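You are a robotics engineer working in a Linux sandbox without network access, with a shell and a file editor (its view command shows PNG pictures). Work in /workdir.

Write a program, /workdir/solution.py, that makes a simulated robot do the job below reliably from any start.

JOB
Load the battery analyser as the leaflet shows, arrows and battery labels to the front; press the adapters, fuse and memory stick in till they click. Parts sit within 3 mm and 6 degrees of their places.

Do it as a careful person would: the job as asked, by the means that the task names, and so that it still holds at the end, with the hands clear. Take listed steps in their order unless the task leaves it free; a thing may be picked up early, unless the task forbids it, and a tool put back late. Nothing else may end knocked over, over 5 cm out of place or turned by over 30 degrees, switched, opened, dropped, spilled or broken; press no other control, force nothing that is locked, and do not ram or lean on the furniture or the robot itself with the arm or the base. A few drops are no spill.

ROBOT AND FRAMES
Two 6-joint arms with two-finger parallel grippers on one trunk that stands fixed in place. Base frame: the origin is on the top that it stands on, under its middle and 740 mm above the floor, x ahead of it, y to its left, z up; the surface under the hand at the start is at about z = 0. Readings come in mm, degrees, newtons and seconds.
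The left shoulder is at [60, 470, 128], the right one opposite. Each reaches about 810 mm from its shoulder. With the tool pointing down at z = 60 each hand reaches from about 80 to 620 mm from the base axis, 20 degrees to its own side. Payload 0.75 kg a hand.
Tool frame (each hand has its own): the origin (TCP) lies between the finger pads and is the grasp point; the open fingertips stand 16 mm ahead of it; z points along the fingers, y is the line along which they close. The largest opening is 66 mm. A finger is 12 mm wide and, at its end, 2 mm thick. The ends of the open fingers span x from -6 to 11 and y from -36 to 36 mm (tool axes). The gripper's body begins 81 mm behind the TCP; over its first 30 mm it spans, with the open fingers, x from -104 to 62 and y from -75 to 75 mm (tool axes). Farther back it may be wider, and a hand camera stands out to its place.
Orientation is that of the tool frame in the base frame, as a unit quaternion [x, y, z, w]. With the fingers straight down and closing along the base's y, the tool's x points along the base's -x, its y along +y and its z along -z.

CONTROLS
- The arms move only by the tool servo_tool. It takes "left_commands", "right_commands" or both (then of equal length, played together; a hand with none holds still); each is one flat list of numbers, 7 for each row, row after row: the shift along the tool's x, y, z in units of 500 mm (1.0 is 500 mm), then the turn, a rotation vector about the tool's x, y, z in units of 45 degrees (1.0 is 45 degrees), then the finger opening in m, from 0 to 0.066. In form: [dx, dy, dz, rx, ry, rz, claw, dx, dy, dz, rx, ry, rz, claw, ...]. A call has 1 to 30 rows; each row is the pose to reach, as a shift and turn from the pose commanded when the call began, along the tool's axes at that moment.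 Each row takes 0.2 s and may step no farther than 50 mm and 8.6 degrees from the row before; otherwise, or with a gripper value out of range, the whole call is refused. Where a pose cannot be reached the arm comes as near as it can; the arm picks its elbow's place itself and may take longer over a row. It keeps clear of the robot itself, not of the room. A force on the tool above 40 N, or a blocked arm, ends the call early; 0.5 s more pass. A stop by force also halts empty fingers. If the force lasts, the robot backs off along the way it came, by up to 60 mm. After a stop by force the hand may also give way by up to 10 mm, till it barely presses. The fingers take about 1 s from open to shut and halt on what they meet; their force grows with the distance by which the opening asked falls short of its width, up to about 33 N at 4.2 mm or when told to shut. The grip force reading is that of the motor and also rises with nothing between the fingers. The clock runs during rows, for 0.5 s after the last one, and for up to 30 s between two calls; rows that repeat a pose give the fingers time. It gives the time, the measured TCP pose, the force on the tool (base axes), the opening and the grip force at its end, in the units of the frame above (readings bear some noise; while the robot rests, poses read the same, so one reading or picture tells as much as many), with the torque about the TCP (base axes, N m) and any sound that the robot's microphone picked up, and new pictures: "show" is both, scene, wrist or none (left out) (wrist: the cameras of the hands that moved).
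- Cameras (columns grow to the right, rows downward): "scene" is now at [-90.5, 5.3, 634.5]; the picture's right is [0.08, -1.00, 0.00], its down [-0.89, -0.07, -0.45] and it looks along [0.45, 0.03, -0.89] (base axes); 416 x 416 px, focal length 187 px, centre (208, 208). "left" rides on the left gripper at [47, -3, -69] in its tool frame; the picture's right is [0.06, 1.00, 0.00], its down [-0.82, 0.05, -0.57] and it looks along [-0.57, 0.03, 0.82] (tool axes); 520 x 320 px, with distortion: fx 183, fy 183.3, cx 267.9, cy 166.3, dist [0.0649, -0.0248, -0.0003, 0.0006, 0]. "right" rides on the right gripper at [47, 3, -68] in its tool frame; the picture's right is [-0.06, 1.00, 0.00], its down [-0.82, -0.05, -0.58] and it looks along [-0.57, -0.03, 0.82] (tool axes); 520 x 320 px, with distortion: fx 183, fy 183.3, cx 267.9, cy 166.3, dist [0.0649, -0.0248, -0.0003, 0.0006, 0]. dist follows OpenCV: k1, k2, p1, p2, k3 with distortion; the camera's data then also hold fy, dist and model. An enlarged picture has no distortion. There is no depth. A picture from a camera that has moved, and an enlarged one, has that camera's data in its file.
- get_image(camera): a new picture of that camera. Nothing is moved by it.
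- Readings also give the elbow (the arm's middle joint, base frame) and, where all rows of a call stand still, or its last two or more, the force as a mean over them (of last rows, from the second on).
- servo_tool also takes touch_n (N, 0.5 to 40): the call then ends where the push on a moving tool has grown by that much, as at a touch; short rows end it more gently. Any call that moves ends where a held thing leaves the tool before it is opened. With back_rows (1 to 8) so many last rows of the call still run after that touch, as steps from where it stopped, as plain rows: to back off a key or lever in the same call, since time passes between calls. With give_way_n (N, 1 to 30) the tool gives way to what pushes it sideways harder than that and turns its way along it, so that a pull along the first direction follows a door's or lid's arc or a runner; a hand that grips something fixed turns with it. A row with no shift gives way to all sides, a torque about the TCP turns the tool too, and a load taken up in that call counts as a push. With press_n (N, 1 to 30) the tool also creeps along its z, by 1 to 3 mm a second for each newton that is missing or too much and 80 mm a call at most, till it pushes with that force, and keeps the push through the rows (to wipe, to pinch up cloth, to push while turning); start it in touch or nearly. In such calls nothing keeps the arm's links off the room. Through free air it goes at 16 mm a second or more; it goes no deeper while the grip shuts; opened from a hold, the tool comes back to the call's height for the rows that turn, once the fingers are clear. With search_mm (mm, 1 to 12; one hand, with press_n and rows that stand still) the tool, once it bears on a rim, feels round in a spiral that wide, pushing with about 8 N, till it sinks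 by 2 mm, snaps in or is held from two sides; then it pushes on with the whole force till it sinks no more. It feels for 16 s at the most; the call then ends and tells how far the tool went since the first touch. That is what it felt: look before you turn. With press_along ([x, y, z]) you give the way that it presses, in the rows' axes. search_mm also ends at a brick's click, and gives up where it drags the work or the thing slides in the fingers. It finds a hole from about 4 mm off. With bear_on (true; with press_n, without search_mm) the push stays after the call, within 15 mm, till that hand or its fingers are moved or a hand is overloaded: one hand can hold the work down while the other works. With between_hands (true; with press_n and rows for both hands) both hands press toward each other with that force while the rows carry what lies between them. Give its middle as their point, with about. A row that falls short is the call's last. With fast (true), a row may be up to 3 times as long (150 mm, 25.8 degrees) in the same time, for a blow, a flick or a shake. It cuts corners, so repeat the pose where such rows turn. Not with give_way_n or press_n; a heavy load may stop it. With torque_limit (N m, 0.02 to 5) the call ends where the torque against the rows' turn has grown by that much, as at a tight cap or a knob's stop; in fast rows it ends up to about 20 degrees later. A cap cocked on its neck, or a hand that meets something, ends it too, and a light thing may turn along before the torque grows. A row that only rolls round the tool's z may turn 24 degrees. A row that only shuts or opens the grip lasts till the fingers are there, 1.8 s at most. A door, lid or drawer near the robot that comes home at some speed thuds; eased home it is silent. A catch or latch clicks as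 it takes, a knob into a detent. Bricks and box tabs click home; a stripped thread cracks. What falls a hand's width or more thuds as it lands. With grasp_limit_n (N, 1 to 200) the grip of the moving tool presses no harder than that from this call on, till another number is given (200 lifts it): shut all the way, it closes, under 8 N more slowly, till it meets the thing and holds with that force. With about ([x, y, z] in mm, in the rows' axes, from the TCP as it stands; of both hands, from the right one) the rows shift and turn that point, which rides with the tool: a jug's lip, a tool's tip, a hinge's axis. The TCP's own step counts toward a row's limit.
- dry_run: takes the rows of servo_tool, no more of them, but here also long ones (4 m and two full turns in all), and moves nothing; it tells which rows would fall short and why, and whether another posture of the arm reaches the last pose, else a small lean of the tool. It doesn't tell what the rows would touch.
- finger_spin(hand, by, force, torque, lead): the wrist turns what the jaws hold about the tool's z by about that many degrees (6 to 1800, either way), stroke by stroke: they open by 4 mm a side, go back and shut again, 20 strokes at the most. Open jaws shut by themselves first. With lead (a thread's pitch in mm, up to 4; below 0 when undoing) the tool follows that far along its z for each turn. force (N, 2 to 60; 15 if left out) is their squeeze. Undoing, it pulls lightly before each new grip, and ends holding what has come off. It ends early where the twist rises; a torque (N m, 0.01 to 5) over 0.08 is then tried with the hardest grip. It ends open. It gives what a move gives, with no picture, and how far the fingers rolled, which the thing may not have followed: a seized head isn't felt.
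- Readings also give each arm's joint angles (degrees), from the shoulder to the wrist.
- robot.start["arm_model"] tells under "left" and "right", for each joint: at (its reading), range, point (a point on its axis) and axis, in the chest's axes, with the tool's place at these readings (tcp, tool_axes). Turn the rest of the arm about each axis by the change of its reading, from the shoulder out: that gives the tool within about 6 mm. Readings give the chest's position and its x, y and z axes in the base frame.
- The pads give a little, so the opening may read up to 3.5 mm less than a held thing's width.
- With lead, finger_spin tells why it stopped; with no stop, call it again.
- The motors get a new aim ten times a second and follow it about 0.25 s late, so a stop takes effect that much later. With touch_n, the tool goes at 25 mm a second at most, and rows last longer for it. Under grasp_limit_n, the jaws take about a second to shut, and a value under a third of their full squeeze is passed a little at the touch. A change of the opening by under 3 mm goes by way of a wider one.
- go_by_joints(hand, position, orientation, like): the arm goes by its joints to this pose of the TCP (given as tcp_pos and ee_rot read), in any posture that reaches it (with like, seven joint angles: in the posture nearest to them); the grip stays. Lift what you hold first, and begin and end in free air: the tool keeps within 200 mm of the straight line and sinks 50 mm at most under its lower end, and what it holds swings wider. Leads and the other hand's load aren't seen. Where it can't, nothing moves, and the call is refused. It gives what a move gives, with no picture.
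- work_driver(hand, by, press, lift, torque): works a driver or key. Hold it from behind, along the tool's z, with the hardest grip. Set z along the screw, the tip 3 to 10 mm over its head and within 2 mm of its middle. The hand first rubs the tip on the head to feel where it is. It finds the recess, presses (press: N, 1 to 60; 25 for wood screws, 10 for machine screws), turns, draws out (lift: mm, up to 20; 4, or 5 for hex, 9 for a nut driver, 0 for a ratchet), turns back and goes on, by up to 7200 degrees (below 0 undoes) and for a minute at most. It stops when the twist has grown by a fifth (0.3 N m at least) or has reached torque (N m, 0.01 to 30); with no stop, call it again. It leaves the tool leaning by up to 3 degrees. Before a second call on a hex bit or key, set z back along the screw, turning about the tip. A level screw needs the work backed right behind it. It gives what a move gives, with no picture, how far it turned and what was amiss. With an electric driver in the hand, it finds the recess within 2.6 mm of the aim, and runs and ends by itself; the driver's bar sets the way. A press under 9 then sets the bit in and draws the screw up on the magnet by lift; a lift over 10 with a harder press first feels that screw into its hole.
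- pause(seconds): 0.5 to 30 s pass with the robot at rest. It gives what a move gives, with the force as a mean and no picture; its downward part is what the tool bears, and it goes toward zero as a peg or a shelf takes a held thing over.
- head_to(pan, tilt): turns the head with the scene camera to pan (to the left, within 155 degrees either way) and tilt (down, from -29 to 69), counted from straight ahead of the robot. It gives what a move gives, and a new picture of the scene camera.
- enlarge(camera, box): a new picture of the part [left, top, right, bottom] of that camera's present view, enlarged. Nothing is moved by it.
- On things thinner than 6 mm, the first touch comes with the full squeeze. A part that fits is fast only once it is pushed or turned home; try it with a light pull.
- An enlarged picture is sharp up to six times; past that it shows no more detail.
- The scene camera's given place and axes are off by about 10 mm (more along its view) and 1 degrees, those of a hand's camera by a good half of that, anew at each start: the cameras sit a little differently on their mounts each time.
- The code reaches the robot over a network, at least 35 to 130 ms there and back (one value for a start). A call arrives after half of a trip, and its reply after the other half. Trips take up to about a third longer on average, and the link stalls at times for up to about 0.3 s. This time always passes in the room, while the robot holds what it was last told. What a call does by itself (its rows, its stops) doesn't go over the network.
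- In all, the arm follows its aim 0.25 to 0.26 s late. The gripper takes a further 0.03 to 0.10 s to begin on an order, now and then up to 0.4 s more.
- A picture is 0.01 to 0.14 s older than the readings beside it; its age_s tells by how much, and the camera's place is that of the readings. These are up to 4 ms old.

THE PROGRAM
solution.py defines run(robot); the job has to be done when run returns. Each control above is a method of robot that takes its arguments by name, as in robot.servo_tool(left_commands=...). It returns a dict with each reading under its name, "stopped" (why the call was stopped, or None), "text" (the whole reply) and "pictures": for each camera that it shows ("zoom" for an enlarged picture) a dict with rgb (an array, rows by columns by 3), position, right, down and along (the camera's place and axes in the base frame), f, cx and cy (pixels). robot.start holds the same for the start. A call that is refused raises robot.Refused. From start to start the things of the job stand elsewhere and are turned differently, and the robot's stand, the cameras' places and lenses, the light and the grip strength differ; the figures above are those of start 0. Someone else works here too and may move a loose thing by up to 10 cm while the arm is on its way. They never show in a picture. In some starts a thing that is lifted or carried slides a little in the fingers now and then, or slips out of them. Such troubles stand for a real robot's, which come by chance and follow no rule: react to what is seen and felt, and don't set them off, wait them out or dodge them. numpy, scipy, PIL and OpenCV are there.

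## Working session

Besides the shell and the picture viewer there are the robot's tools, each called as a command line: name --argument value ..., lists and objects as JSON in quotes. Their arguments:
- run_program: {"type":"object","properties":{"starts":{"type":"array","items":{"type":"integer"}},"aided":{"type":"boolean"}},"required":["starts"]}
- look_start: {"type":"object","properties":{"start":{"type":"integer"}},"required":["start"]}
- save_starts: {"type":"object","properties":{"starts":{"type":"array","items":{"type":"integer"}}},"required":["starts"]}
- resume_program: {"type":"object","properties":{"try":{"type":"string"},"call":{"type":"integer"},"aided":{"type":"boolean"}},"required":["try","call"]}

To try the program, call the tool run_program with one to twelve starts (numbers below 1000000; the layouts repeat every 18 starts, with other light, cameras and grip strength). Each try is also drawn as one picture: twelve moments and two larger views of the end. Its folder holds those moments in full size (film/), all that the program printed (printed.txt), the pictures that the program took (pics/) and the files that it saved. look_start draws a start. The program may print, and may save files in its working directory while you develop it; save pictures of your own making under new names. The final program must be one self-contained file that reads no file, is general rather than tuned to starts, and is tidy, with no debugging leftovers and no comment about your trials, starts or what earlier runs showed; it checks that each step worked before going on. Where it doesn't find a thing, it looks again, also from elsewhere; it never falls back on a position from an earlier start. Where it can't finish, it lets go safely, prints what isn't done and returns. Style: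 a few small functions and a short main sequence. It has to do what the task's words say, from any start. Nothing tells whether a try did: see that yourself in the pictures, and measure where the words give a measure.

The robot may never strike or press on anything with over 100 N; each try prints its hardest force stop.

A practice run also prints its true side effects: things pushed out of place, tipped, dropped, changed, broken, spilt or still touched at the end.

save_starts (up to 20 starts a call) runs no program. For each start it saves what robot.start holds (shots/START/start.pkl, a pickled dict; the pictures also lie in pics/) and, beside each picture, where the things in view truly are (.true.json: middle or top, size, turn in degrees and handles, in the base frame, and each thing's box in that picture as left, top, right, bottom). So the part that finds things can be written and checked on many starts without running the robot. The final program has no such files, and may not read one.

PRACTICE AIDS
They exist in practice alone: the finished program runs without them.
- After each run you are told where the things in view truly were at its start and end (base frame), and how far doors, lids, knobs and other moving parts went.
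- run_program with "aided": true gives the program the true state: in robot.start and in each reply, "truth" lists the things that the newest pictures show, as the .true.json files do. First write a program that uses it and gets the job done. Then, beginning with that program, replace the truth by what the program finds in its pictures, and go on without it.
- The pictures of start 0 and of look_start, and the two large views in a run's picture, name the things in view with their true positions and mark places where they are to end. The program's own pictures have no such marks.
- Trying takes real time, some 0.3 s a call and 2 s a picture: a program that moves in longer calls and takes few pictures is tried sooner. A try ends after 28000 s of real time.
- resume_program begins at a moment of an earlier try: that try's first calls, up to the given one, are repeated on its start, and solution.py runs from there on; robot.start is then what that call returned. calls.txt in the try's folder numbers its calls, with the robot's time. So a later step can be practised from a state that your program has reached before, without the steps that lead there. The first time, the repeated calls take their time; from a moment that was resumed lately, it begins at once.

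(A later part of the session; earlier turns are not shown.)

```bash
cd /workdir; ls src dev; wc -l src/*; cat src/f_bench*
```

```text
dev:
G.pkl
base.py
cal1.py
cal2.py
cal3.pkl
cal3.py
cal4.py
dbg.py
ed.py
ends.py
hack1.py
hack2.py
jump.py
lastlook.py
lib.py
mk.sh
mont.py
p.sh
rock.py
run_data.py
run_exp1.py
run_exp2.py
run_exp3.py
show.py
sinks.py
surv.py
t1.py
t10.py
t11.py
t12.py
t13.py
t14.py
t15.py
t16.py
t17.py
t18.py
t19.py
t2.py
t20.py
t21.py
t22.py
t23.py
t24.py
t25.py
t26.py
t27.py
t28.py
t29.py
t3.py
t30.py
t31.py
t4.py
t5.py
t6.py
t7.py
t8.py
t9.py
v.py
vis.py
w.py

src:
a_geometry.py
b_things.py
c_vision.py
d_kinematics.py
e_arm.py
f_bench.py
g_locate.py
h_plan.py
i_handling.py
  167 src/a_geometry.py
  104 src/b_things.py
  252 src/c_vision.py
   83 src/d_kinematics.py
  142 src/e_arm.py
  166 src/f_bench.py
  138 src/g_locate.py
  151 src/h_plan.py
  208 src/i_handling.py
 1411 total


# ---------------------------------------------------------------- the bench and its cameras

class Bench:
    """The robot's arms and head, and where everything is believed to be."""

    def __init__(self, robot):
        self.robot = robot
        self.parts = leaflet_steps()
        self.arms = [Arm(robot, side) for side in SHOULDERS]
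        self.analyser = pose()    # where it stands on its board
        self.fixtures = join(ANALYSER, HOLDERS)
        self.furniture = box(300, 0, 600, 800, 0, 150).solids     # a bound on all, till the analyser is found
        self.scene = None         # the pose of the scene camera
        self.first_view = None    # the table as it was before anything was moved

    def carrier(self):
        """The arm that holds a part, if one does."""
        return next((arm for arm in self.arms if arm.held), None)

    def next_part(self):
        return self.carrier().held if self.carrier() else next((part for part in self.parts if not part.done), None)

    def stand(self):
        """The solids of the robot's own pole and feet."""
        base = np.mean([arm.model[:3] - SHOULDERS[arm.side] for arm in self.arms], 0)
        return STAND.solids @ pose(-base)

    def things(self, but=None):
        """The solids of the parts that stand somewhere."""
        return np.concatenate([NOTHING] + [part.shape.solids @ inv(part.pose) for part in self.parts
                                           if part.pose is not None and part is not but])

    def obstacles(self, but=None):
        return np.concatenate([self.fixtures.solids, GROUND, self.furniture, self.stand(), self.things(but)])

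    def screens(self, but=None):
        """All that may hide something from a camera, save the fixtures; so does the shadow between shut fingers."""
        solids = [self.things(but)]
        for arm in self.arms:
            jaws = fingers(arm.width - 6 if arm.held else arm.width)
            solids.append(np.concatenate([jaws.solids, PALM.solids[:3]]) @ inv(arm.tool))
            if arm.held not in (None, but):
                solids.append(arm.held.shape.solids @ inv(arm.tool @ arm.grip))
        return np.concatenate(solids)

    def zoom(self, view, camera, points, tile):
        """A view's part that shows the points, pieced together from enlarged tiles of that size."""
        pixels, tile = np.clip(view.project(np.reshape(points, (-1, 3))), 0, view.size - 1), np.array(tile)
        size = np.minimum(np.ptp(pixels, axis=0) // tile + 1, view.size // tile).astype(int) * tile
        corner = np.clip((pixels.min(0) + pixels.max(0) - size) / 2, 0, view.size - size).astype(int)
        lefts, tops = (range(corner[i], corner[i] + size[i], tile[i]) for i in (0, 1))
        rows = [[self.enlarged(view, camera, u, v, *tile.tolist()) for u in lefts] for v in tops]
        whole = np.vstack([np.hstack([picture["rgb"] for picture in row]) for row in rows])
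        return View({**rows[0][0], "rgb": whole}, view.camera, view.grey)

    def enlarged(self, view, camera, u, v, width, height):
        """An enlarged picture, brought to the brightness of the view."""
        picture = self.robot.enlarge(camera=camera, box=[u, v, u + width, v + height])["pictures"]["zoom"]
        gain = view.image[v:v + height, u:u + width].mean() / max(picture["rgb"].mean(), 1)
        return {**picture, "rgb": picture["rgb"] * gain}

    def look_down(self, points, tile):
        """The scene camera's enlarged view of the points; it follows the analyser, should that have crept."""
        view, screens = View(self.robot.get_image(camera="scene")["pictures"]["scene"], self.scene), self.screens()
        view.balance(np.concatenate([self.fixtures.solids, screens]))
        view = self.zoom(view, "scene", points, (tile, tile))
        sigma = [1.5, 1.5, 0.01, 0.01, 0.01, 0.3]
        found = fit([view], join(self.fixtures, BOARD), pose(), pose(), sigma, screens, reaches=(3, 2, 2))
        if found.quality > 0.7:
            self.scene = view.camera = inv(found.pose) @ view.camera
        return view

    def look(self, arm):
        """A picture of a hand's camera; where it shows the analyser, the arm's model is set right by it."""
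        view, tool, screens = arm.picture(), arm.tool, self.screens()
        adapters = [moved(part.pose, part.shape) for part in self.parts[:len(BAYS)] if part.done]
        landmarks = join(self.fixtures, BOARD, *adapters)
        rough, sigma = pose(), np.array([4, 4, 4, 1.5, 1.5, 1.5])
        if len(arm.fixes) < 3:
            sigma = np.array([25, 25, 25, 6, 6, 6])
            rough = search([view], landmarks, rough, pose(view.eye), sigma, screens, slides(56, 4, 10, 2.5), 2.5).pose
        swings = grid([0], [0], [0], span(3, 0.75), span(3, 0.75), [0])
        found = search([view], landmarks, rough, view.camera, sigma, screens, swings, 2.0)
        if found.quality > 0.6:
            found = fit([view], landmarks, found.pose, tool, sigma, screens, reaches=(2,))
            view.camera = inv(found.pose) @ view.camera
            arm.learn(inv(found.pose) @ tool, found.info - np.diag(1 / sigma ** 2))
        view.balance(np.concatenate([self.fixtures.solids, self.screens()]))
        arm.grey = view.grey
        return view


def find_analyser(bench, pan):
    """Places the scene camera, and roughly the arms, in the world frame; says whether that worked."""
    picture = bench.robot.head_to(pan=pan, tilt=55)["pictures"]["scene"]
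    view, middle = View(picture, read_camera(picture)), pose((300, 0, 0))
    sigma = np.array([150, 150, 15, 1.5, 1.5, 4])
    wide = bench.zoom(view, "scene", middle[:3, 3], (200, 200))
    found = search([wide], bench.fixtures, middle, middle, sigma, NOTHING, slides(170, 5), 2.0)
    views = [bench.zoom(view, "scene", apply(found.pose, (0, y, 40)), (100, 100)) for y in (40, -220)]
    found = fit(views, join(bench.fixtures, BOARD), found.pose, found.pose, sigma, NOTHING)
    if found.quality < 0.5:
        return False
    base = -found.pose[:3, 3] * [1, 1, 0]
    bench.scene = view.camera = inv(found.pose) @ view.camera
    for arm in bench.arms:
        arm.model = arm.guess = arm.guess + np.r_[base, np.zeros(6)]
    behind, sigma = pose(160 * X), [40, 50, 0.1, 0.1, 0.1, 5]
    leaflet = search([view], LEAFLET, behind, behind, sigma, bench.fixtures.solids, slides(72, 4), 1.2)
    bench.furniture = join(moved(leaflet.pose, LEAFLET), WALLS).solids
    return True


def follow_analyser(bench, view):
    """Should the analyser have been pushed across its board, moves its sockets and what is in them along."""
    sigma = np.array([50, 50, 0.01, 0.01, 0.01, 10])
    found = search([view], ANALYSER, bench.analyser, bench.analyser, sigma, bench.screens(), slides(100, 5, 6, 3), 4.0)
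    if found.quality > 0.6 and distance(found.pose, bench.analyser, 150) > 1.5:
        shove = found.pose @ inv(bench.analyser)
        for part in bench.parts:
            part.pose = shove @ part.pose if part.done else part.pose
            part.goals = [goal._replace(pose=shove @ goal.pose) for goal in part.goals]
        bench.analyser, bench.fixtures = found.pose, join(moved(found.pose, ANALYSER), HOLDERS)


def find_camera_mount(bench, arm, roll):
    """Measures where a hand's camera sits, from the fingers in its picture; says whether that worked."""
    arm.go(arm.tool @ turn(Z, roll))
    view = arm.picture()
    view.camera = arm.mount
    views = [view, bench.zoom(view, arm.side, -12 * Z, (247, 152))]
    shape, sigma = fingers(arm.width), np.array([8, 8, 8, 0.6, 0.6, 0.6])
    shifts = grid(span(24, 2), span(24, 2), span(27, 3), [0], [0], [0])
    found = search([view], shape, pose(), PINCH, sigma, NOTHING, shifts, 2.0)
    found = fit(views, shape, pose(), PINCH, sigma, NOTHING, twist(inv(PINCH) @ found.pose @ PINCH))
    if found.quality > 0.75:
        arm.mount = inv(found.pose) @ arm.mount
    return found.quality > 0.75


def calibrate(bench, arm):
    """Looks at the analyser from a few poses, to learn how the arm is off."""
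    side = np.sign(SHOULDERS[arm.side][1])
    for y, z, lean, roll in ((110, 180, 15, 70), (170, 210, 0, 0), (170, 180, 10, -70), (100, 200, 30, -90)) * 2:
        tool = pose((-40, side * y, z)) @ turn(X, -side * lean) @ turn(Z, side * roll) @ DOWN
        if len(arm.fixes) < 4 and joint_room(arm.solve(tool)) > 0:
            with suppress(Setback):
                travel(bench, arm, tool)
                bench.look(arm)
    if len(arm.fixes) < 2:
        raise Setback(f"the {arm.side} camera does not make out the analyser")
    park(bench, arm)


def get_ready(bench):
    """Clears the view, finds the analyser and measures the arms against it."""
    for arm in bench.arms:
        park(bench, arm)
        if not any(find_camera_mount(bench, arm, roll) for roll in (0, 30, -60, 30)):
            raise Setback(f"the {arm.side} fingers are not made out")
    if not any(find_analyser(bench, pan) for pan in (0, 10, -10)):
        raise Setback("the analyser is not found")
    for arm in bench.arms:
        calibrate(bench, arm)
```

```bash
cd /workdir; cat src/a_geometry* src/b_things* src/c_vision*
```

```text
"""Loads the battery analyser: adapters, batteries, fuse and memory stick, in the leaflet's order.

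Lengths are in mm, angles in degrees, poses are 4x4 matrices (often stacked). The world frame lies on
the table under the middle of the analyser's board, x toward its back, y toward bay 1. Every camera is
placed in it by fitting outlines to its picture, so the job does not rest on the arms' readings.
"""
import itertools
from collections import Counter, namedtuple
from contextlib import suppress

import cv2
import numpy as np
from numpy.linalg import inv, norm
from scipy.optimize import least_squares
from scipy.spatial.transform import Rotation


class Setback(Exception):
    """A step did not work; the part is looked for again and tried anew."""


# ---------------------------------------------------------------- poses

X, Y, Z = np.eye(3)


def pose(shift=(0, 0, 0), spin=(0, 0, 0)):
    """The pose with this shift and rotation vector."""
    shift, spin = np.broadcast_arrays(np.asarray(shift, float), np.asarray(spin, float))
    T = np.zeros(shift.shape[:-1] + (4, 4))
    turns = Rotation.from_rotvec(np.radians(spin.reshape(-1, 3))).as_matrix()
    T[..., :3, :3], T[..., :3, 3], T[..., 3, 3] = turns.reshape(shift.shape + (3,)), shift, 1
    return T


def turn(axis, degrees):
    return pose(spin=np.multiply.outer(degrees, axis))


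def twist(T):
    """A pose as six numbers: shift and rotation vector."""
    spin = Rotation.from_matrix(T[..., :3, :3].reshape(-1, 3, 3)).as_rotvec(degrees=True)
    return np.concatenate([T[..., :3, 3], spin.reshape(T.shape[:-2] + (3,))], -1)


def about(pivot, twists):
    """The motions that these twists are in the pivot's frame."""
    return pivot @ pose(twists[..., :3], twists[..., 3:]) @ inv(pivot)


def apply(T, points):
    moved = np.asarray(points, float) @ np.swapaxes(T[..., :3, :3], -1, -2)
    return moved + (T[..., None, :3, 3] if np.ndim(points) > 1 else T[..., :3, 3])


def distance(a, b, lever=30.0):
    """How far two poses are apart, with their angle counted at a lever."""
    return norm((a - b) * np.r_[np.full(3, lever / 2 ** 0.5), 1], axis=(-2, -1))


def unit(v):
    return v / np.maximum(norm(v, axis=-1, keepdims=True), 1e-9)


def grid(*axes):
    """All combinations of the given values, one to a row."""
    return np.stack(np.meshgrid(*axes, indexing="ij"), -1).reshape(-1, len(axes)).astype(float)


def span(reach, step):
    return np.arange(-reach, reach + step / 2, step)


def slides(reach, step, yaw=0, yaw_step=1):
    """A grid of twists in the plane of x and y."""
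    return grid(span(reach, step), span(reach, step), [0], [0], [0], span(yaw, yaw_step))


# ---------------------------------------------------------------- shapes

DARK, LIGHT, ANY = 1, -1, 0      # how a thing shows against what lies round it
EDGE = np.dtype([("point", float, 3), ("along", float, 3), ("face", float, 3), ("other", float, 3),
                 ("radius", float), ("shade", float), ("length", float), ("printed", bool), ("crease", bool),
                 ("colour", float, 3)])
# solids: six planes each; skin: points and normals on the faces; edges: samples of what a camera sees
Shape = namedtuple("Shape", "solids skin edges")


def join(*shapes):
    return Shape(*(np.concatenate(field) for field in zip(*shapes)))


def moved(T, shape):
    edges = shape.edges.copy()
    edges["point"] = apply(T, edges["point"])
    for name in ("along", "face", "other"):
        edges[name] = edges[name] @ T[:3, :3].T
    skin = np.c_[apply(T, shape.skin[:, :3]), shape.skin[:, 3:] @ T[:3, :3].T]
    return Shape(shape.solids @ inv(T), skin, edges)


def edge(a, b, face, other, shade, radius=0.0, printed=False, crease=False):
    length = norm(b - a) - 2 * radius - 1.0
    count = int(np.clip(length / 3.0, 3, max(24, length / 9))) if length > 0.5 else 0
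    along = unit(b - a)
    return np.array([((a + b) / 2 + along * length * ((i + 0.5) / count - 0.5), along, face, other, radius, shade,
                      length / count, printed, crease, 0) for i in range(count)], EDGE)


def wedge(z0, foot, z1, top, shade=None, radius=0.0, corner=None, standing=False, crease=False, gap=8.0):
    """A solid between two level rectangles (x0, x1, y0, y1); with a shade its edges are looked for."""
    corners = np.array([[[(r[i], r[2 + j], z) for r, z in ((foot, z0), (top, z1))] for j in (0, 1)]
                        for i in (0, 1)], float)
    planes, skin, edges = {}, [], [np.zeros(0, EDGE)]
    for axis, side in itertools.product(range(3), (0, 1)):
        (a, b), (c, d) = corners.take(side, axis)
        normal = unit(np.cross(d - a, c - b))
        normal *= np.sign(normal[axis]) * (2 * side - 1)
        planes[axis, side] = np.r_[normal, -normal @ a]
        counts = [int(max(norm(e), norm(f)) / gap) + 2 for e, f in ((b - a, d - c), (c - a, d - b))]
        s, t = grid(*(np.linspace(0, 1, min(n, 24)) for n in counts)).T[:, :, None]
        points = (a + (b - a) * s) * (1 - t) + (c + (d - c) * s) * t
        skin.append(np.c_[points, np.tile(normal, (len(points), 1))])
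    for one, two in itertools.combinations(planes, 2):
        if shade is not None and one[0] != two[0]:
            a, b = corners.take(two[1], two[0]).take(one[1], one[0])
            rounding = 0.0 if standing and two == (2, 0) else corner if corner and two[0] < 2 else radius
            edges.append(edge(a, b, planes[one][:3], planes[two][:3], shade, rounding, crease=crease))
    return Shape(np.array([list(planes.values())]), np.vstack(skin), np.concatenate(edges))


def rectangle(x, y, depth, width):
    return x - depth / 2, x + depth / 2, y - width / 2, y + width / 2


def box(x, y, depth, width, z0, z1, *looks, **options):
    outline = rectangle(x, y, depth, width)
    return wedge(z0, outline, z1, outline, *looks, **options)


def print_on_top(corners, z, shade):
    """A flat figure that faces up; its corners run anticlockwise."""
    points = np.c_[corners, np.full(len(corners), z)]
    edges = [edge(a, b, Z, unit(np.cross(b - a, Z)), shade, printed=True)
             for a, b in zip(points, np.roll(points, -1, 0))]
    return Shape(np.zeros((0, 6, 4)), np.zeros((0, 6)), np.concatenate(edges))


def patch(x, y, depth, width, z, shade):
    x0, x1, y0, y1 = rectangle(x, y, depth, width)
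    return print_on_top([(x0, y0), (x1, y0), (x1, y1), (x0, y1)], z, shade)


def clearance(points, solids):
    """The least distance of the points from the solids, below zero inside one."""
    heights = points @ solids[:, :, :3].reshape(-1, 3).T + solids[:, :, 3].ravel()
    return heights.reshape(points.shape[:-1] + (-1, 6)).max(-1).min((-1, -2))


def hidden(points, eye, solids):
    """Which of the points a solid hides from the eye."""
    here = np.einsum("pk,snk->psn", points, solids[:, :, :3]) + solids[:, :, 3] + 0.5
    drop = here - (solids[:, :, :3] @ eye + solids[:, :, 3] + 0.5)
    crossing = here / np.where(np.abs(drop) < 1e-9, 1e-9, drop)
    enter = np.where(drop > -1e-9, crossing, 0).max(-1)
    leave = np.where(drop > -1e-9, 1, crossing).min(-1)
    return (np.maximum(enter, 0) < np.minimum(leave, 1)).any(-1)


# ---------------------------------------------------------------- the things of the job

BOARD_TOP, BODY_TOP = 8.0, 60.0
BAYS = [(-22.0, y) for y in (112.5, 37.5, -37.5, -112.5)]
FUSE_SOCKET, LOG_SOCKET = (48.0, -85.0), (48.0, -135.0)
FUSE_HOLDER, STICK_HOLDER = (75.0, -320.0), (75.0, -235.0)
# colour: width, height, holder
BATTERIES = {"white": (39, 56, (0, -235)), "black": (50, 66, (-75, -320)),
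             "green": (34, 53, (0, -320)), "orange": (44, 61, (-75, -235))}


def socket(place, depth, width, z0, z1):
    return box(*place, depth, width, z0, z1, DARK, 2.6, standing=True)


ANALYSER = join(
    box(0, 0, 150, 330, BOARD_TOP, BODY_TOP, ANY, 4.7),
    patch(46, 0, 39, 105.7, BODY_TOP, DARK), patch(46, 0, 31.7, 98, BODY_TOP, LIGHT),
    *(socket(bay, 48.1, 66.1, BODY_TOP, 69.8) for bay in BAYS),
    socket(FUSE_SOCKET, 14, 30, BODY_TOP, 70), socket(LOG_SOCKET, 14, 22, BODY_TOP, 72))
HOLDERS = join(
    socket(FUSE_HOLDER, 16.3, 32.2, BOARD_TOP, 18), socket(STICK_HOLDER, 16.3, 24.1, BOARD_TOP, 20),
    *(socket(holder, 18.2, width + 10.2, BOARD_TOP, 25) for width, _, holder in BATTERIES.values()))
BOARD = box(0, 0, 240, 740, 0, BOARD_TOP, ANY, 1.8)
GROUND = join(box(0, 0, 240, 740, -50, BOARD_TOP), box(0, 0, 3000, 3000, -50, 0)).solids
WALLS = join(box(490, 0, 200, 2000, 0, 900), box(0, 830, 1000, 400, 0, 260), box(0, -830, 1000, 400, 0, 260))
TABLE = np.stack(np.meshgrid(np.arange(-405, 378, 3.0), span(588, 3), BOARD_TOP), -1)[:, :, 0]
NOTHING = np.zeros((0, 6, 4))
LEAFLET = wedge(0, (0, 193, -210, 210), 265, (94, 99, -210, 210), ANY)
BAY_FLOOR, SLOT_FLOOR, ADAPTER_TOP = 60.0, 72.0, 88.0
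GREY, WHITE = 135.0, (205, 205, 205)      # colours are given in a light where the board shows this grey
STEEL = np.array([0.95, 1.0, 1.05])
BOARD_SPOTS = grid(span(105, 15), span(350, 20), [BOARD_TOP])

# pose: where the part is to stand; depth: how far its foot goes in there; clicks: whether it latches
Seat = namedtuple("Seat", "pose depth clicks", defaults=(0, False))


class Part:
    """A loose thing. Its frame lies in the middle of its foot and is the world's when the part is in place."""

    def __init__(self, name, colour, size, radii, goal, holder=None, plug=None, marks=(), reversible=False):
        self.name, self.colour, self.size = name, np.array(colour) / GREY, np.array(size, float)
        self.goals = [goal._replace(pose=goal.pose @ turn(Z, yaw)) for yaw in (0, 180)[:1 + reversible]]
        self.holder = holder
        self.middle = pose(Z * size[2] / 2)
        self.body = box(0, 0, *size[:2], plug[2] if plug else 0, size[2], ANY, *radii, crease=radii[0] < 2, gap=3.5)
        self.body.edges["colour"] = self.colour
        metal = [box(0, 0, *plug[:2], 0, plug[2], ANY, 0.9, gap=3.5)] if plug else []
        self.shape = join(self.body, *metal, *(mark for mark, _ in marks))
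        self.paint = np.vstack([paint(self.body.skin, self.colour, marks), *(paint(m.skin, STEEL, ()) for m in metal)])
        self.pose = None      # where it stands; None while it is carried or lost
        self.loose = False    # whether it last lay about, in no socket
        self.home = False     # whether it was felt to go all the way into its seat

    @property
    def done(self):
        return self.home and self.pose is not None and any(distance(self.pose, g.pose, 20) < 3.5 for g in self.goals)


def paint(skin, colour, marks):
    """Rows of point, normal and colour on a body's faces, clear of their borders."""
    inward = np.clip(skin[:, :3].mean(0) - skin[:, :3], -1.5, 1.5) * (np.abs(skin[:, 3:]) < 0.5)
    rows = np.c_[skin[:, :3] + inward, skin[:, 3:], np.tile(colour, (len(skin), 1))]
    for mark, ink in marks:
        e = mark.edges
        inside = (((rows[:, None, :3] - e["point"]) * e["other"]).sum(-1) < 0).all(1)
        rows[inside & (skin[:, 3:] @ e["face"][0] > 0.5), 6:] = np.array(ink) / GREY
    return rows


def seat(place, floor, mouth, clicks=False):
    return Seat(pose((*place, floor)), mouth - floor, clicks)


def adapter(name, colour, bay, kind):
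    arrow = print_on_top([(-6.9, -7.0), (-6.9, 7.0), (-18.3, 0)], 28, LIGHT)
    slot = patch(0, 0, 6.2, BATTERIES[kind][0] + 0.5, 26.4, DARK)
    return Part(name + " adapter", colour, (40, 58, 28), (1.1, 2.3), seat(BAYS[bay - 1], BAY_FLOOR, 70, True),
                marks=[(slot, np.multiply(colour, 0.35)), (arrow, WHITE), (arrow, WHITE)])


def battery(kind, colour, bay, ink):
    width, height, holder = BATTERIES[kind]
    band = patch(0.88 * height, 0, 0.195 * height, width - 2, 3, LIGHT if ink is WHITE else DARK)
    margin, shade = (1.2, DARK) if colour is WHITE else (0, LIGHT)
    barcode = patch(0.187 * height, 0, 0.14 * height - 2 * margin, 0.56 * width - 2 * margin, 3, shade)
    return Part(kind + " battery", colour, (6, width, height), (0.7, 0.7), seat(BAYS[bay - 1], SLOT_FLOOR, ADAPTER_TOP),
                seat(holder, BOARD_TOP, 25),
                marks=[(moved(turn(Y, -90), band), ink), (moved(turn(Y, -90), barcode), (150, 150, 150))])


def leaflet_steps():
    """The parts, in the order in which the leaflet puts them in."""
    return [adapter("blue", (48, 85, 162), 1, "white"), adapter("red", (170, 52, 48), 2, "black"),
            adapter("yellow", (200, 165, 42), 3, "green"), adapter("grey", (120, 125, 131), 4, "orange"),
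            battery("white", WHITE, 1, (70, 85, 130)), battery("black", (52, 53, 56), 2, WHITE),
            battery("green", (72, 145, 92), 3, WHITE), battery("orange", (190, 102, 48), 4, (75, 55, 45)),
            Part("blade fuse", (195, 95, 150), (9, 28.8, 28), (0.5, 0.5), seat(FUSE_SOCKET, BODY_TOP, 70, True),
                 seat(FUSE_HOLDER, BOARD_TOP, 18), plug=(6, 21.4, 9.8), reversible=True),
            Part("memory stick", (108, 70, 160), (9, 18, 52), (2.3, 2.3), seat(LOG_SOCKET, BODY_TOP, 72, True),
                 seat(STICK_HOLDER, BOARD_TOP, 20), plug=(4.5, 12, 12))]


# ---------------------------------------------------------------- fitting shapes to pictures

Outline = namedtuple("Outline", "points along out shade weight colour")
# quality: the share of the outline that lies on edges; extent: how much outline shows
Fit = namedtuple("Fit", "pose quality extent info")


class View:
    """A picture and the pose of its camera."""

    def __init__(self, picture, camera, grey=GREY):
        self.camera = camera
        self.grey = grey      # how the board shows in this picture's light
        self.image = cv2.GaussianBlur(picture["rgb"].astype(np.float32), (0, 0), 0.8)
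        self.size = np.array(self.image.shape[1::-1])
        self.focal = np.array([picture["f"], picture.get("fy", picture["f"])])
        self.centre = np.array([picture["cx"], picture["cy"]]) - 0.5
        self.lens = picture.get("dist", (0, 0, 0, 0, 0))

    @property
    def eye(self):
        return self.camera[:3, 3]

    def project(self, points):
        local = apply(inv(self.camera), points)
        xy = np.clip(local[..., :2] / np.maximum(local[..., 2:], 1e-3), -1.8, 1.8)
        r2 = np.minimum((xy ** 2).sum(-1, keepdims=True), 3.0)
        k1, k2, p1, p2, _ = self.lens
        skew = 2 * xy * (xy @ [p2, p1])[..., None] + r2 * [p2, p1]
        return (xy * (1 + k1 * r2 + k2 * r2 * r2) + skew) * self.focal + self.centre

    def pixels_per_mm(self, point):
        return self.focal[0] / norm(point - self.eye, axis=-1)

    def shows(self, points, solids):
        pixels = self.project(points)
        shown = ((pixels > 3) & (pixels < self.size - 4)).all(-1) & ((points - self.eye) @ self.camera[:3, 2] > 10)
        shown[shown] = ~hidden(points[shown], self.eye, solids)
        return shown

    def slopes(self, blur):
        """The slopes of the log brightness per channel, across and down, in units of the blur."""
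        smooth = cv2.GaussianBlur(np.log(self.image + 15), (0, 0), blur)
        return [slope * blur for slope in np.gradient(smooth, axis=(1, 0))]

    def balance(self, solids):
        """Takes the light from the board, if enough of it shows."""
        spots = BOARD_SPOTS[self.shows(BOARD_SPOTS, solids)]
        if len(spots) > 12:
            self.grey = np.median(sample(self.image, self.project(spots)[None])[0], axis=0)

    def colours(self, points):
        """The colours at rows of points, as multiples of the board's."""
        return sample(self.image, self.project(points)) / self.grey


def sample(image, pixels):
    pixels = pixels.astype(np.float32)
    return cv2.remap(image, pixels[..., 0], pixels[..., 1], cv2.INTER_LINEAR, borderMode=cv2.BORDER_REPLICATE)


def read_camera(picture):
    camera = pose(picture["position"])
    camera[:3, :3] = Rotation.from_matrix(np.c_[picture["right"], picture["down"], picture["along"]]).as_matrix()
    return camera


def outline(view, shape, others):
    """The edge samples of a shape, given in the world frame, that the view should show."""
    e = shape.edges
    sight = unit(view.eye - e["point"])
    first, second = (sight * e["face"]).sum(1), (sight * e["other"]).sum(1)
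    slant = np.minimum(first, second)
    glare = (e["shade"] == DARK) & (e["radius"] > 0) & (slant > 0.05) & (slant < 0.35)      # a dark wall may shine
    crease = e["crease"] & (slant > 0.1) | glare
    keep = np.where(e["printed"], first > 0.2, crease | (first * second < 0))
    probes = e["point"] + 1.5 * e["face"] * e["printed"][:, None]
    keep[keep] = view.shows(probes[keep], np.concatenate([shape.solids, others]))
    e, sight, crease = e[keep], sight[keep], crease[keep]
    corner = np.where(e["printed"][:, None], e["other"], e["face"] + e["other"])
    across = np.cross(e["along"], sight)
    out = unit(across) * np.sign((across * corner).sum(1))[:, None]
    points = e["point"] + e["radius"][:, None] * (np.where(crease[:, None], unit(corner), out) - corner)
    weight = np.minimum(e["length"] * norm(across, axis=1) * view.pixels_per_mm(points) / 4, 1.5)
    return Outline(points, e["along"], out, e["shade"], weight * np.where(crease & e["crease"], 0.4, 1), e["colour"])


def image_lines(view, line, motion):
    """Pixels, tangents and outward normals of an outline after a motion."""
    pixels, ahead, outside = (view.project(apply(motion, line.points + 0.1 * d)) for d in (0, line.along, line.out))
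    tangent = unit(ahead - pixels)
    normal = tangent[:, ::-1] * [1, -1]
    return pixels, tangent, normal * np.sign(((outside - pixels) * normal).sum(1))[:, None]


def contrast(steps, shade):
    """How strong colour steps are in the sense that the shade asks for."""
    return np.where(shade == ANY, np.sqrt((steps ** 2).mean(-1)), steps.mean(-1) * shade)


def match(view, line, motion, reach):
    """For each sample: pixels to the likeliest edge within reach, trust in it, and pixels per mm of motion."""
    pixels, tangent, normal = image_lines(view, line, motion)
    offsets = np.arange(-reach - 3, reach + 3.0)
    across = pixels[:, None] + offsets[:, None] * normal[:, None]
    profile = np.mean([sample(view.image, across + d * tangent[:, None]) for d in (-1.5, 0, 1.5)], 0)
    step = np.maximum(contrast(profile[:, 3:] - profile[:, 1:-2], line.shade[:, None]), 0)
    before, here, after, offsets = step[:, :-2], step[:, 1:-1], step[:, 2:], offsets[3:-2]
    strength = here / (profile[:, 3:-2].mean(-1) + 15) * ((here >= before) & (here > after) & (here > 2))
    fitting, painted = np.ones_like(strength), line.colour.any(1)
    inside = likeness(profile[painted, :-5] / view.grey, line.colour[painted, None], 1.0, 2.2, glossy=True)
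    fitting[painted] = np.clip(1.5 * inside, 0.1, 1)
    best = np.arange(len(pixels)), (np.sqrt(strength) * fitting * np.exp(-0.5 * (offsets / reach) ** 2)).argmax(1)
    bend = np.minimum(before[best] - 2 * here[best] + after[best], -1e-6)
    offset = offsets[best[1]] + np.clip(0.5 * (before[best] - after[best]) / bend, -0.5, 0.5)
    points = apply(motion, line.points)
    rates = np.stack([((view.project(points + 0.1 * axis) - pixels) * normal).sum(1) / 0.1 for axis in (X, Y, Z)], 1)
    return offset, np.minimum(strength[best] / 0.15, 1) * fitting[best] * line.weight, rates, points


def fit(views, shape, T, pivot, sigma, others, start=np.zeros(6), reaches=(8, 5, 3, 2, 2)):
    """Refines the pose T of a shape on the views' edges. Sigma is its doubt, in the pivot's frame."""
    prior, total = np.diag(1 / np.asarray(sigma, float) ** 2), np.array(start, float)
    for n, reach in enumerate(reaches):
        if n % 2 == 0:
            drawn = about(pivot, total)
            lines = [(view, outline(view, moved(drawn @ T, shape), others)) for view in views]
            lines = [(view, line) for view, line in lines if len(line.points) > 3]
            if not lines:
                return Fit(T, 0.0, 0.0, prior)
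        motion = about(pivot, total) @ inv(drawn)
        offset, trust, rates, points = map(np.concatenate, zip(*(match(*each, motion, reach) for each in lines)))
        rates = rates @ pivot[:3, :3]
        J = np.c_[rates, np.radians(np.cross(apply(inv(pivot), points) - total[:3], rates))]
        change = np.zeros(6)
        for scale in reach / np.array([1, 2, 3, 4, 4]):
            weights = trust / (1 + ((offset - J @ change) / scale) ** 2) ** 2 / (2 * scale) ** 2
            info = J.T @ (J * weights[:, None]) + prior
            change = np.linalg.solve(info, J.T @ (weights * offset) - prior @ total)
        spin = twist(pose(spin=change[3:]) @ pose(spin=total[3:]))[3:]
        total = np.r_[total[:3] + change[:3], spin]
    slack = np.maximum(0.45 * norm(rates, axis=1), 1)
    agreed = (trust * np.exp(-0.5 * ((offset - J @ change) / slack) ** 2)).sum()
    extent = sum(line.weight.sum() for _, line in lines)
    return Fit(about(pivot, total) @ T, agreed / (extent + 2), extent, info)


def edge_scores(view, slopes, line, motions, most=150):
    """How well an outline lies on the picture's edges after each of the motions."""
    if len(line.points) < 4:
        return np.zeros(len(motions))
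    line = Outline(*(field[::len(line.points) // most + 1] for field in line))
    normal = image_lines(view, line, pose())[2].astype(np.float32)
    pixels = view.project(apply(motions, line.points))
    steps = sample(slopes[0], pixels) * normal[:, :1] + sample(slopes[1], pixels) * normal[:, 1:]
    return np.clip(contrast(steps, line.shade) / 0.12, -0.3, 1) @ line.weight / line.weight.sum()


def best_apart(scores, places, gap, count):
    """The indices of the highest scores whose places lie at least a gap apart."""
    scores, chosen = scores.copy(), []
    while len(chosen) < count and np.isfinite(scores.max()):
        chosen.append(scores.argmax())
        scores[norm(places - places[chosen[-1]], axis=1) < gap] = -np.inf
    return chosen


def search(views, shape, T, pivot, sigma, others, twists, blur):
    """Tries all these twists of the pose T and refines the best few."""
    scores = sum(edge_scores(view, view.slopes(blur), outline(view, moved(T, shape), others), about(pivot, twists))
                 for view in views)
    starts = [np.zeros(6)] + [twists[i] for i in best_apart(scores, twists / sigma, 0.8, 3)]
    return max((fit(views, shape, T, pivot, sigma, others, start) for start in starts), key=lambda f: f.quality)


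def likeness(colours, colour, upward, shadow=0.33, glossy=False):
    """How well colours could be this one, on faces that are turned up by so much, in some shadow or sheen."""
    hue, usual = colour - colour.mean(-1, keepdims=True), 0.64 + 0.3 * upward
    strength = ((colours * hue).sum(-1) + 0.02 * usual) / ((hue * hue).sum(-1) + 0.02)
    sheen = np.clip(1.5 * norm(hue, axis=-1), 0.3, 0.8) if glossy else np.clip(norm(hue, axis=-1) - 0.1, 0, 0.15)
    colours = colours - np.clip(colours.mean(-1) - strength * colour.mean(-1), 0, sheen)[..., None]
    light = np.maximum((colours * colour).sum(-1) / (colour * colour).sum(-1), 0.01)
    tint = norm(colours - light[..., None] * colour, axis=-1) / (norm(colours, axis=-1) + 0.15)
    gain = np.log(light / usual)
    return np.exp(-0.5 * ((tint / 0.1) ** 2 + (gain / np.where(gain < 0, shadow, 0.33)) ** 2))


def colour_scores(view, part, T, others, motions, close):
    """How much a part's colour shows on its faces, and how much just outside it, after each of the motions."""
    points, normals, colours = np.hsplit(part.paint, 3)
    points, normals = apply(T, points), normals @ T[:3, :3].T
    facing = (unit(view.eye - points) * normals).sum(1)
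    shown = np.flatnonzero(facing > 0.1)
    shown = shown[::len(shown) // (400 if len(motions) == 1 else 70) + 1]
    shown = shown[view.shows(points[shown], np.concatenate([others, part.shape.solids @ inv(T)]))]
    body = moved(T, part.body)
    body.edges["crease"] = False
    rim = outline(view, body, np.concatenate([others, part.shape.solids[1:] @ inv(T)]))
    if len(shown) < 3 or len(rim.points) < 3:
        return np.zeros((2, len(motions)))
    outer = rim.points + rim.out * (0.5 + 2 / view.pixels_per_mm(rim.points))[:, None]
    shadow = 0.85 + 2 * np.exp(-np.abs(clearance(points[shown, None], others)) / 6) if close else 0.33
    seen = view.colours(apply(motions, points[shown]))
    inside = likeness(seen, colours[shown], normals[shown, 2], shadow, glossy=close)
    outside = likeness(view.colours(apply(motions, outer)), part.colour, 0.5)
    return inside @ facing[shown] / facing[shown].sum(), outside.mean(1)


class Sighting:
    """Fits one part, by outline and colour, to some views."""

    def __init__(self, part, views, others):
        self.part, self.views, self.others = part, views, others
        self.close = views[0].eye[2] < 400      # a hand is near: its shadow and the part's sheen count
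        self.slopes = [view.slopes(2.5 if self.close else 1.5) for view in views]

    def colours(self, T, motions):
        return np.mean([colour_scores(view, self.part, T, self.others, motions, self.close) for view in self.views], 0)

    def rough(self, T, motions):
        shape, (inner, outer) = moved(T, self.part.shape), self.colours(T, motions)
        edges = [edge_scores(view, slopes, outline(view, shape, self.others), motions)
                 for view, slopes in zip(self.views, self.slopes)]
        return np.mean(edges, 0) + 0.5 * (inner - outer)

    def refine(self, T, sigma, pivot=None, start=np.zeros(6)):
        """The fit from one rough pose; its quality counts colour too."""
        pivot = pose((T @ self.part.middle)[:3, 3]) if pivot is None else pivot
        found = fit(self.views, self.part.shape, T, pivot, sigma, self.others, start, (5 + 2 * self.close, 4, 3, 2, 2))
        inner, outer = self.colours(found.pose, pose()[None])[:, 0]
        return found._replace(quality=found.quality * (0.45 + 0.7 * inner) * (1 - 0.15 * outer))

    def best(self, guesses, sigma, twists, pivot=None):
        """The best fit from rough poses, twisted about the pivot or their middles."""
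        starts = []
        for T in guesses:
            scores = self.rough(T, about(pose((T @ self.part.middle)[:3, 3]) if pivot is None else pivot, twists))
            chosen = best_apart(scores, twists / np.abs(twists).max(0).clip(1), 0.3, 3 if len(guesses) < 5 else 1)
            starts += [(scores[i], T, twists[i]) for i in chosen]
        starts.sort(key=lambda start: -start[0])
        return max((self.refine(T, sigma, pivot, start) for _, T, start in starts[:12]), key=evidence)


def evidence(found):
    return (found.quality - 0.3) * found.extent


def unless(likely, other, factor):
    """The likely fit, unless the other one is clearly better, and by that factor."""
    return other if evidence(other) > factor * max(evidence(likely), 0) + 0.02 * likely.extent else likely
```

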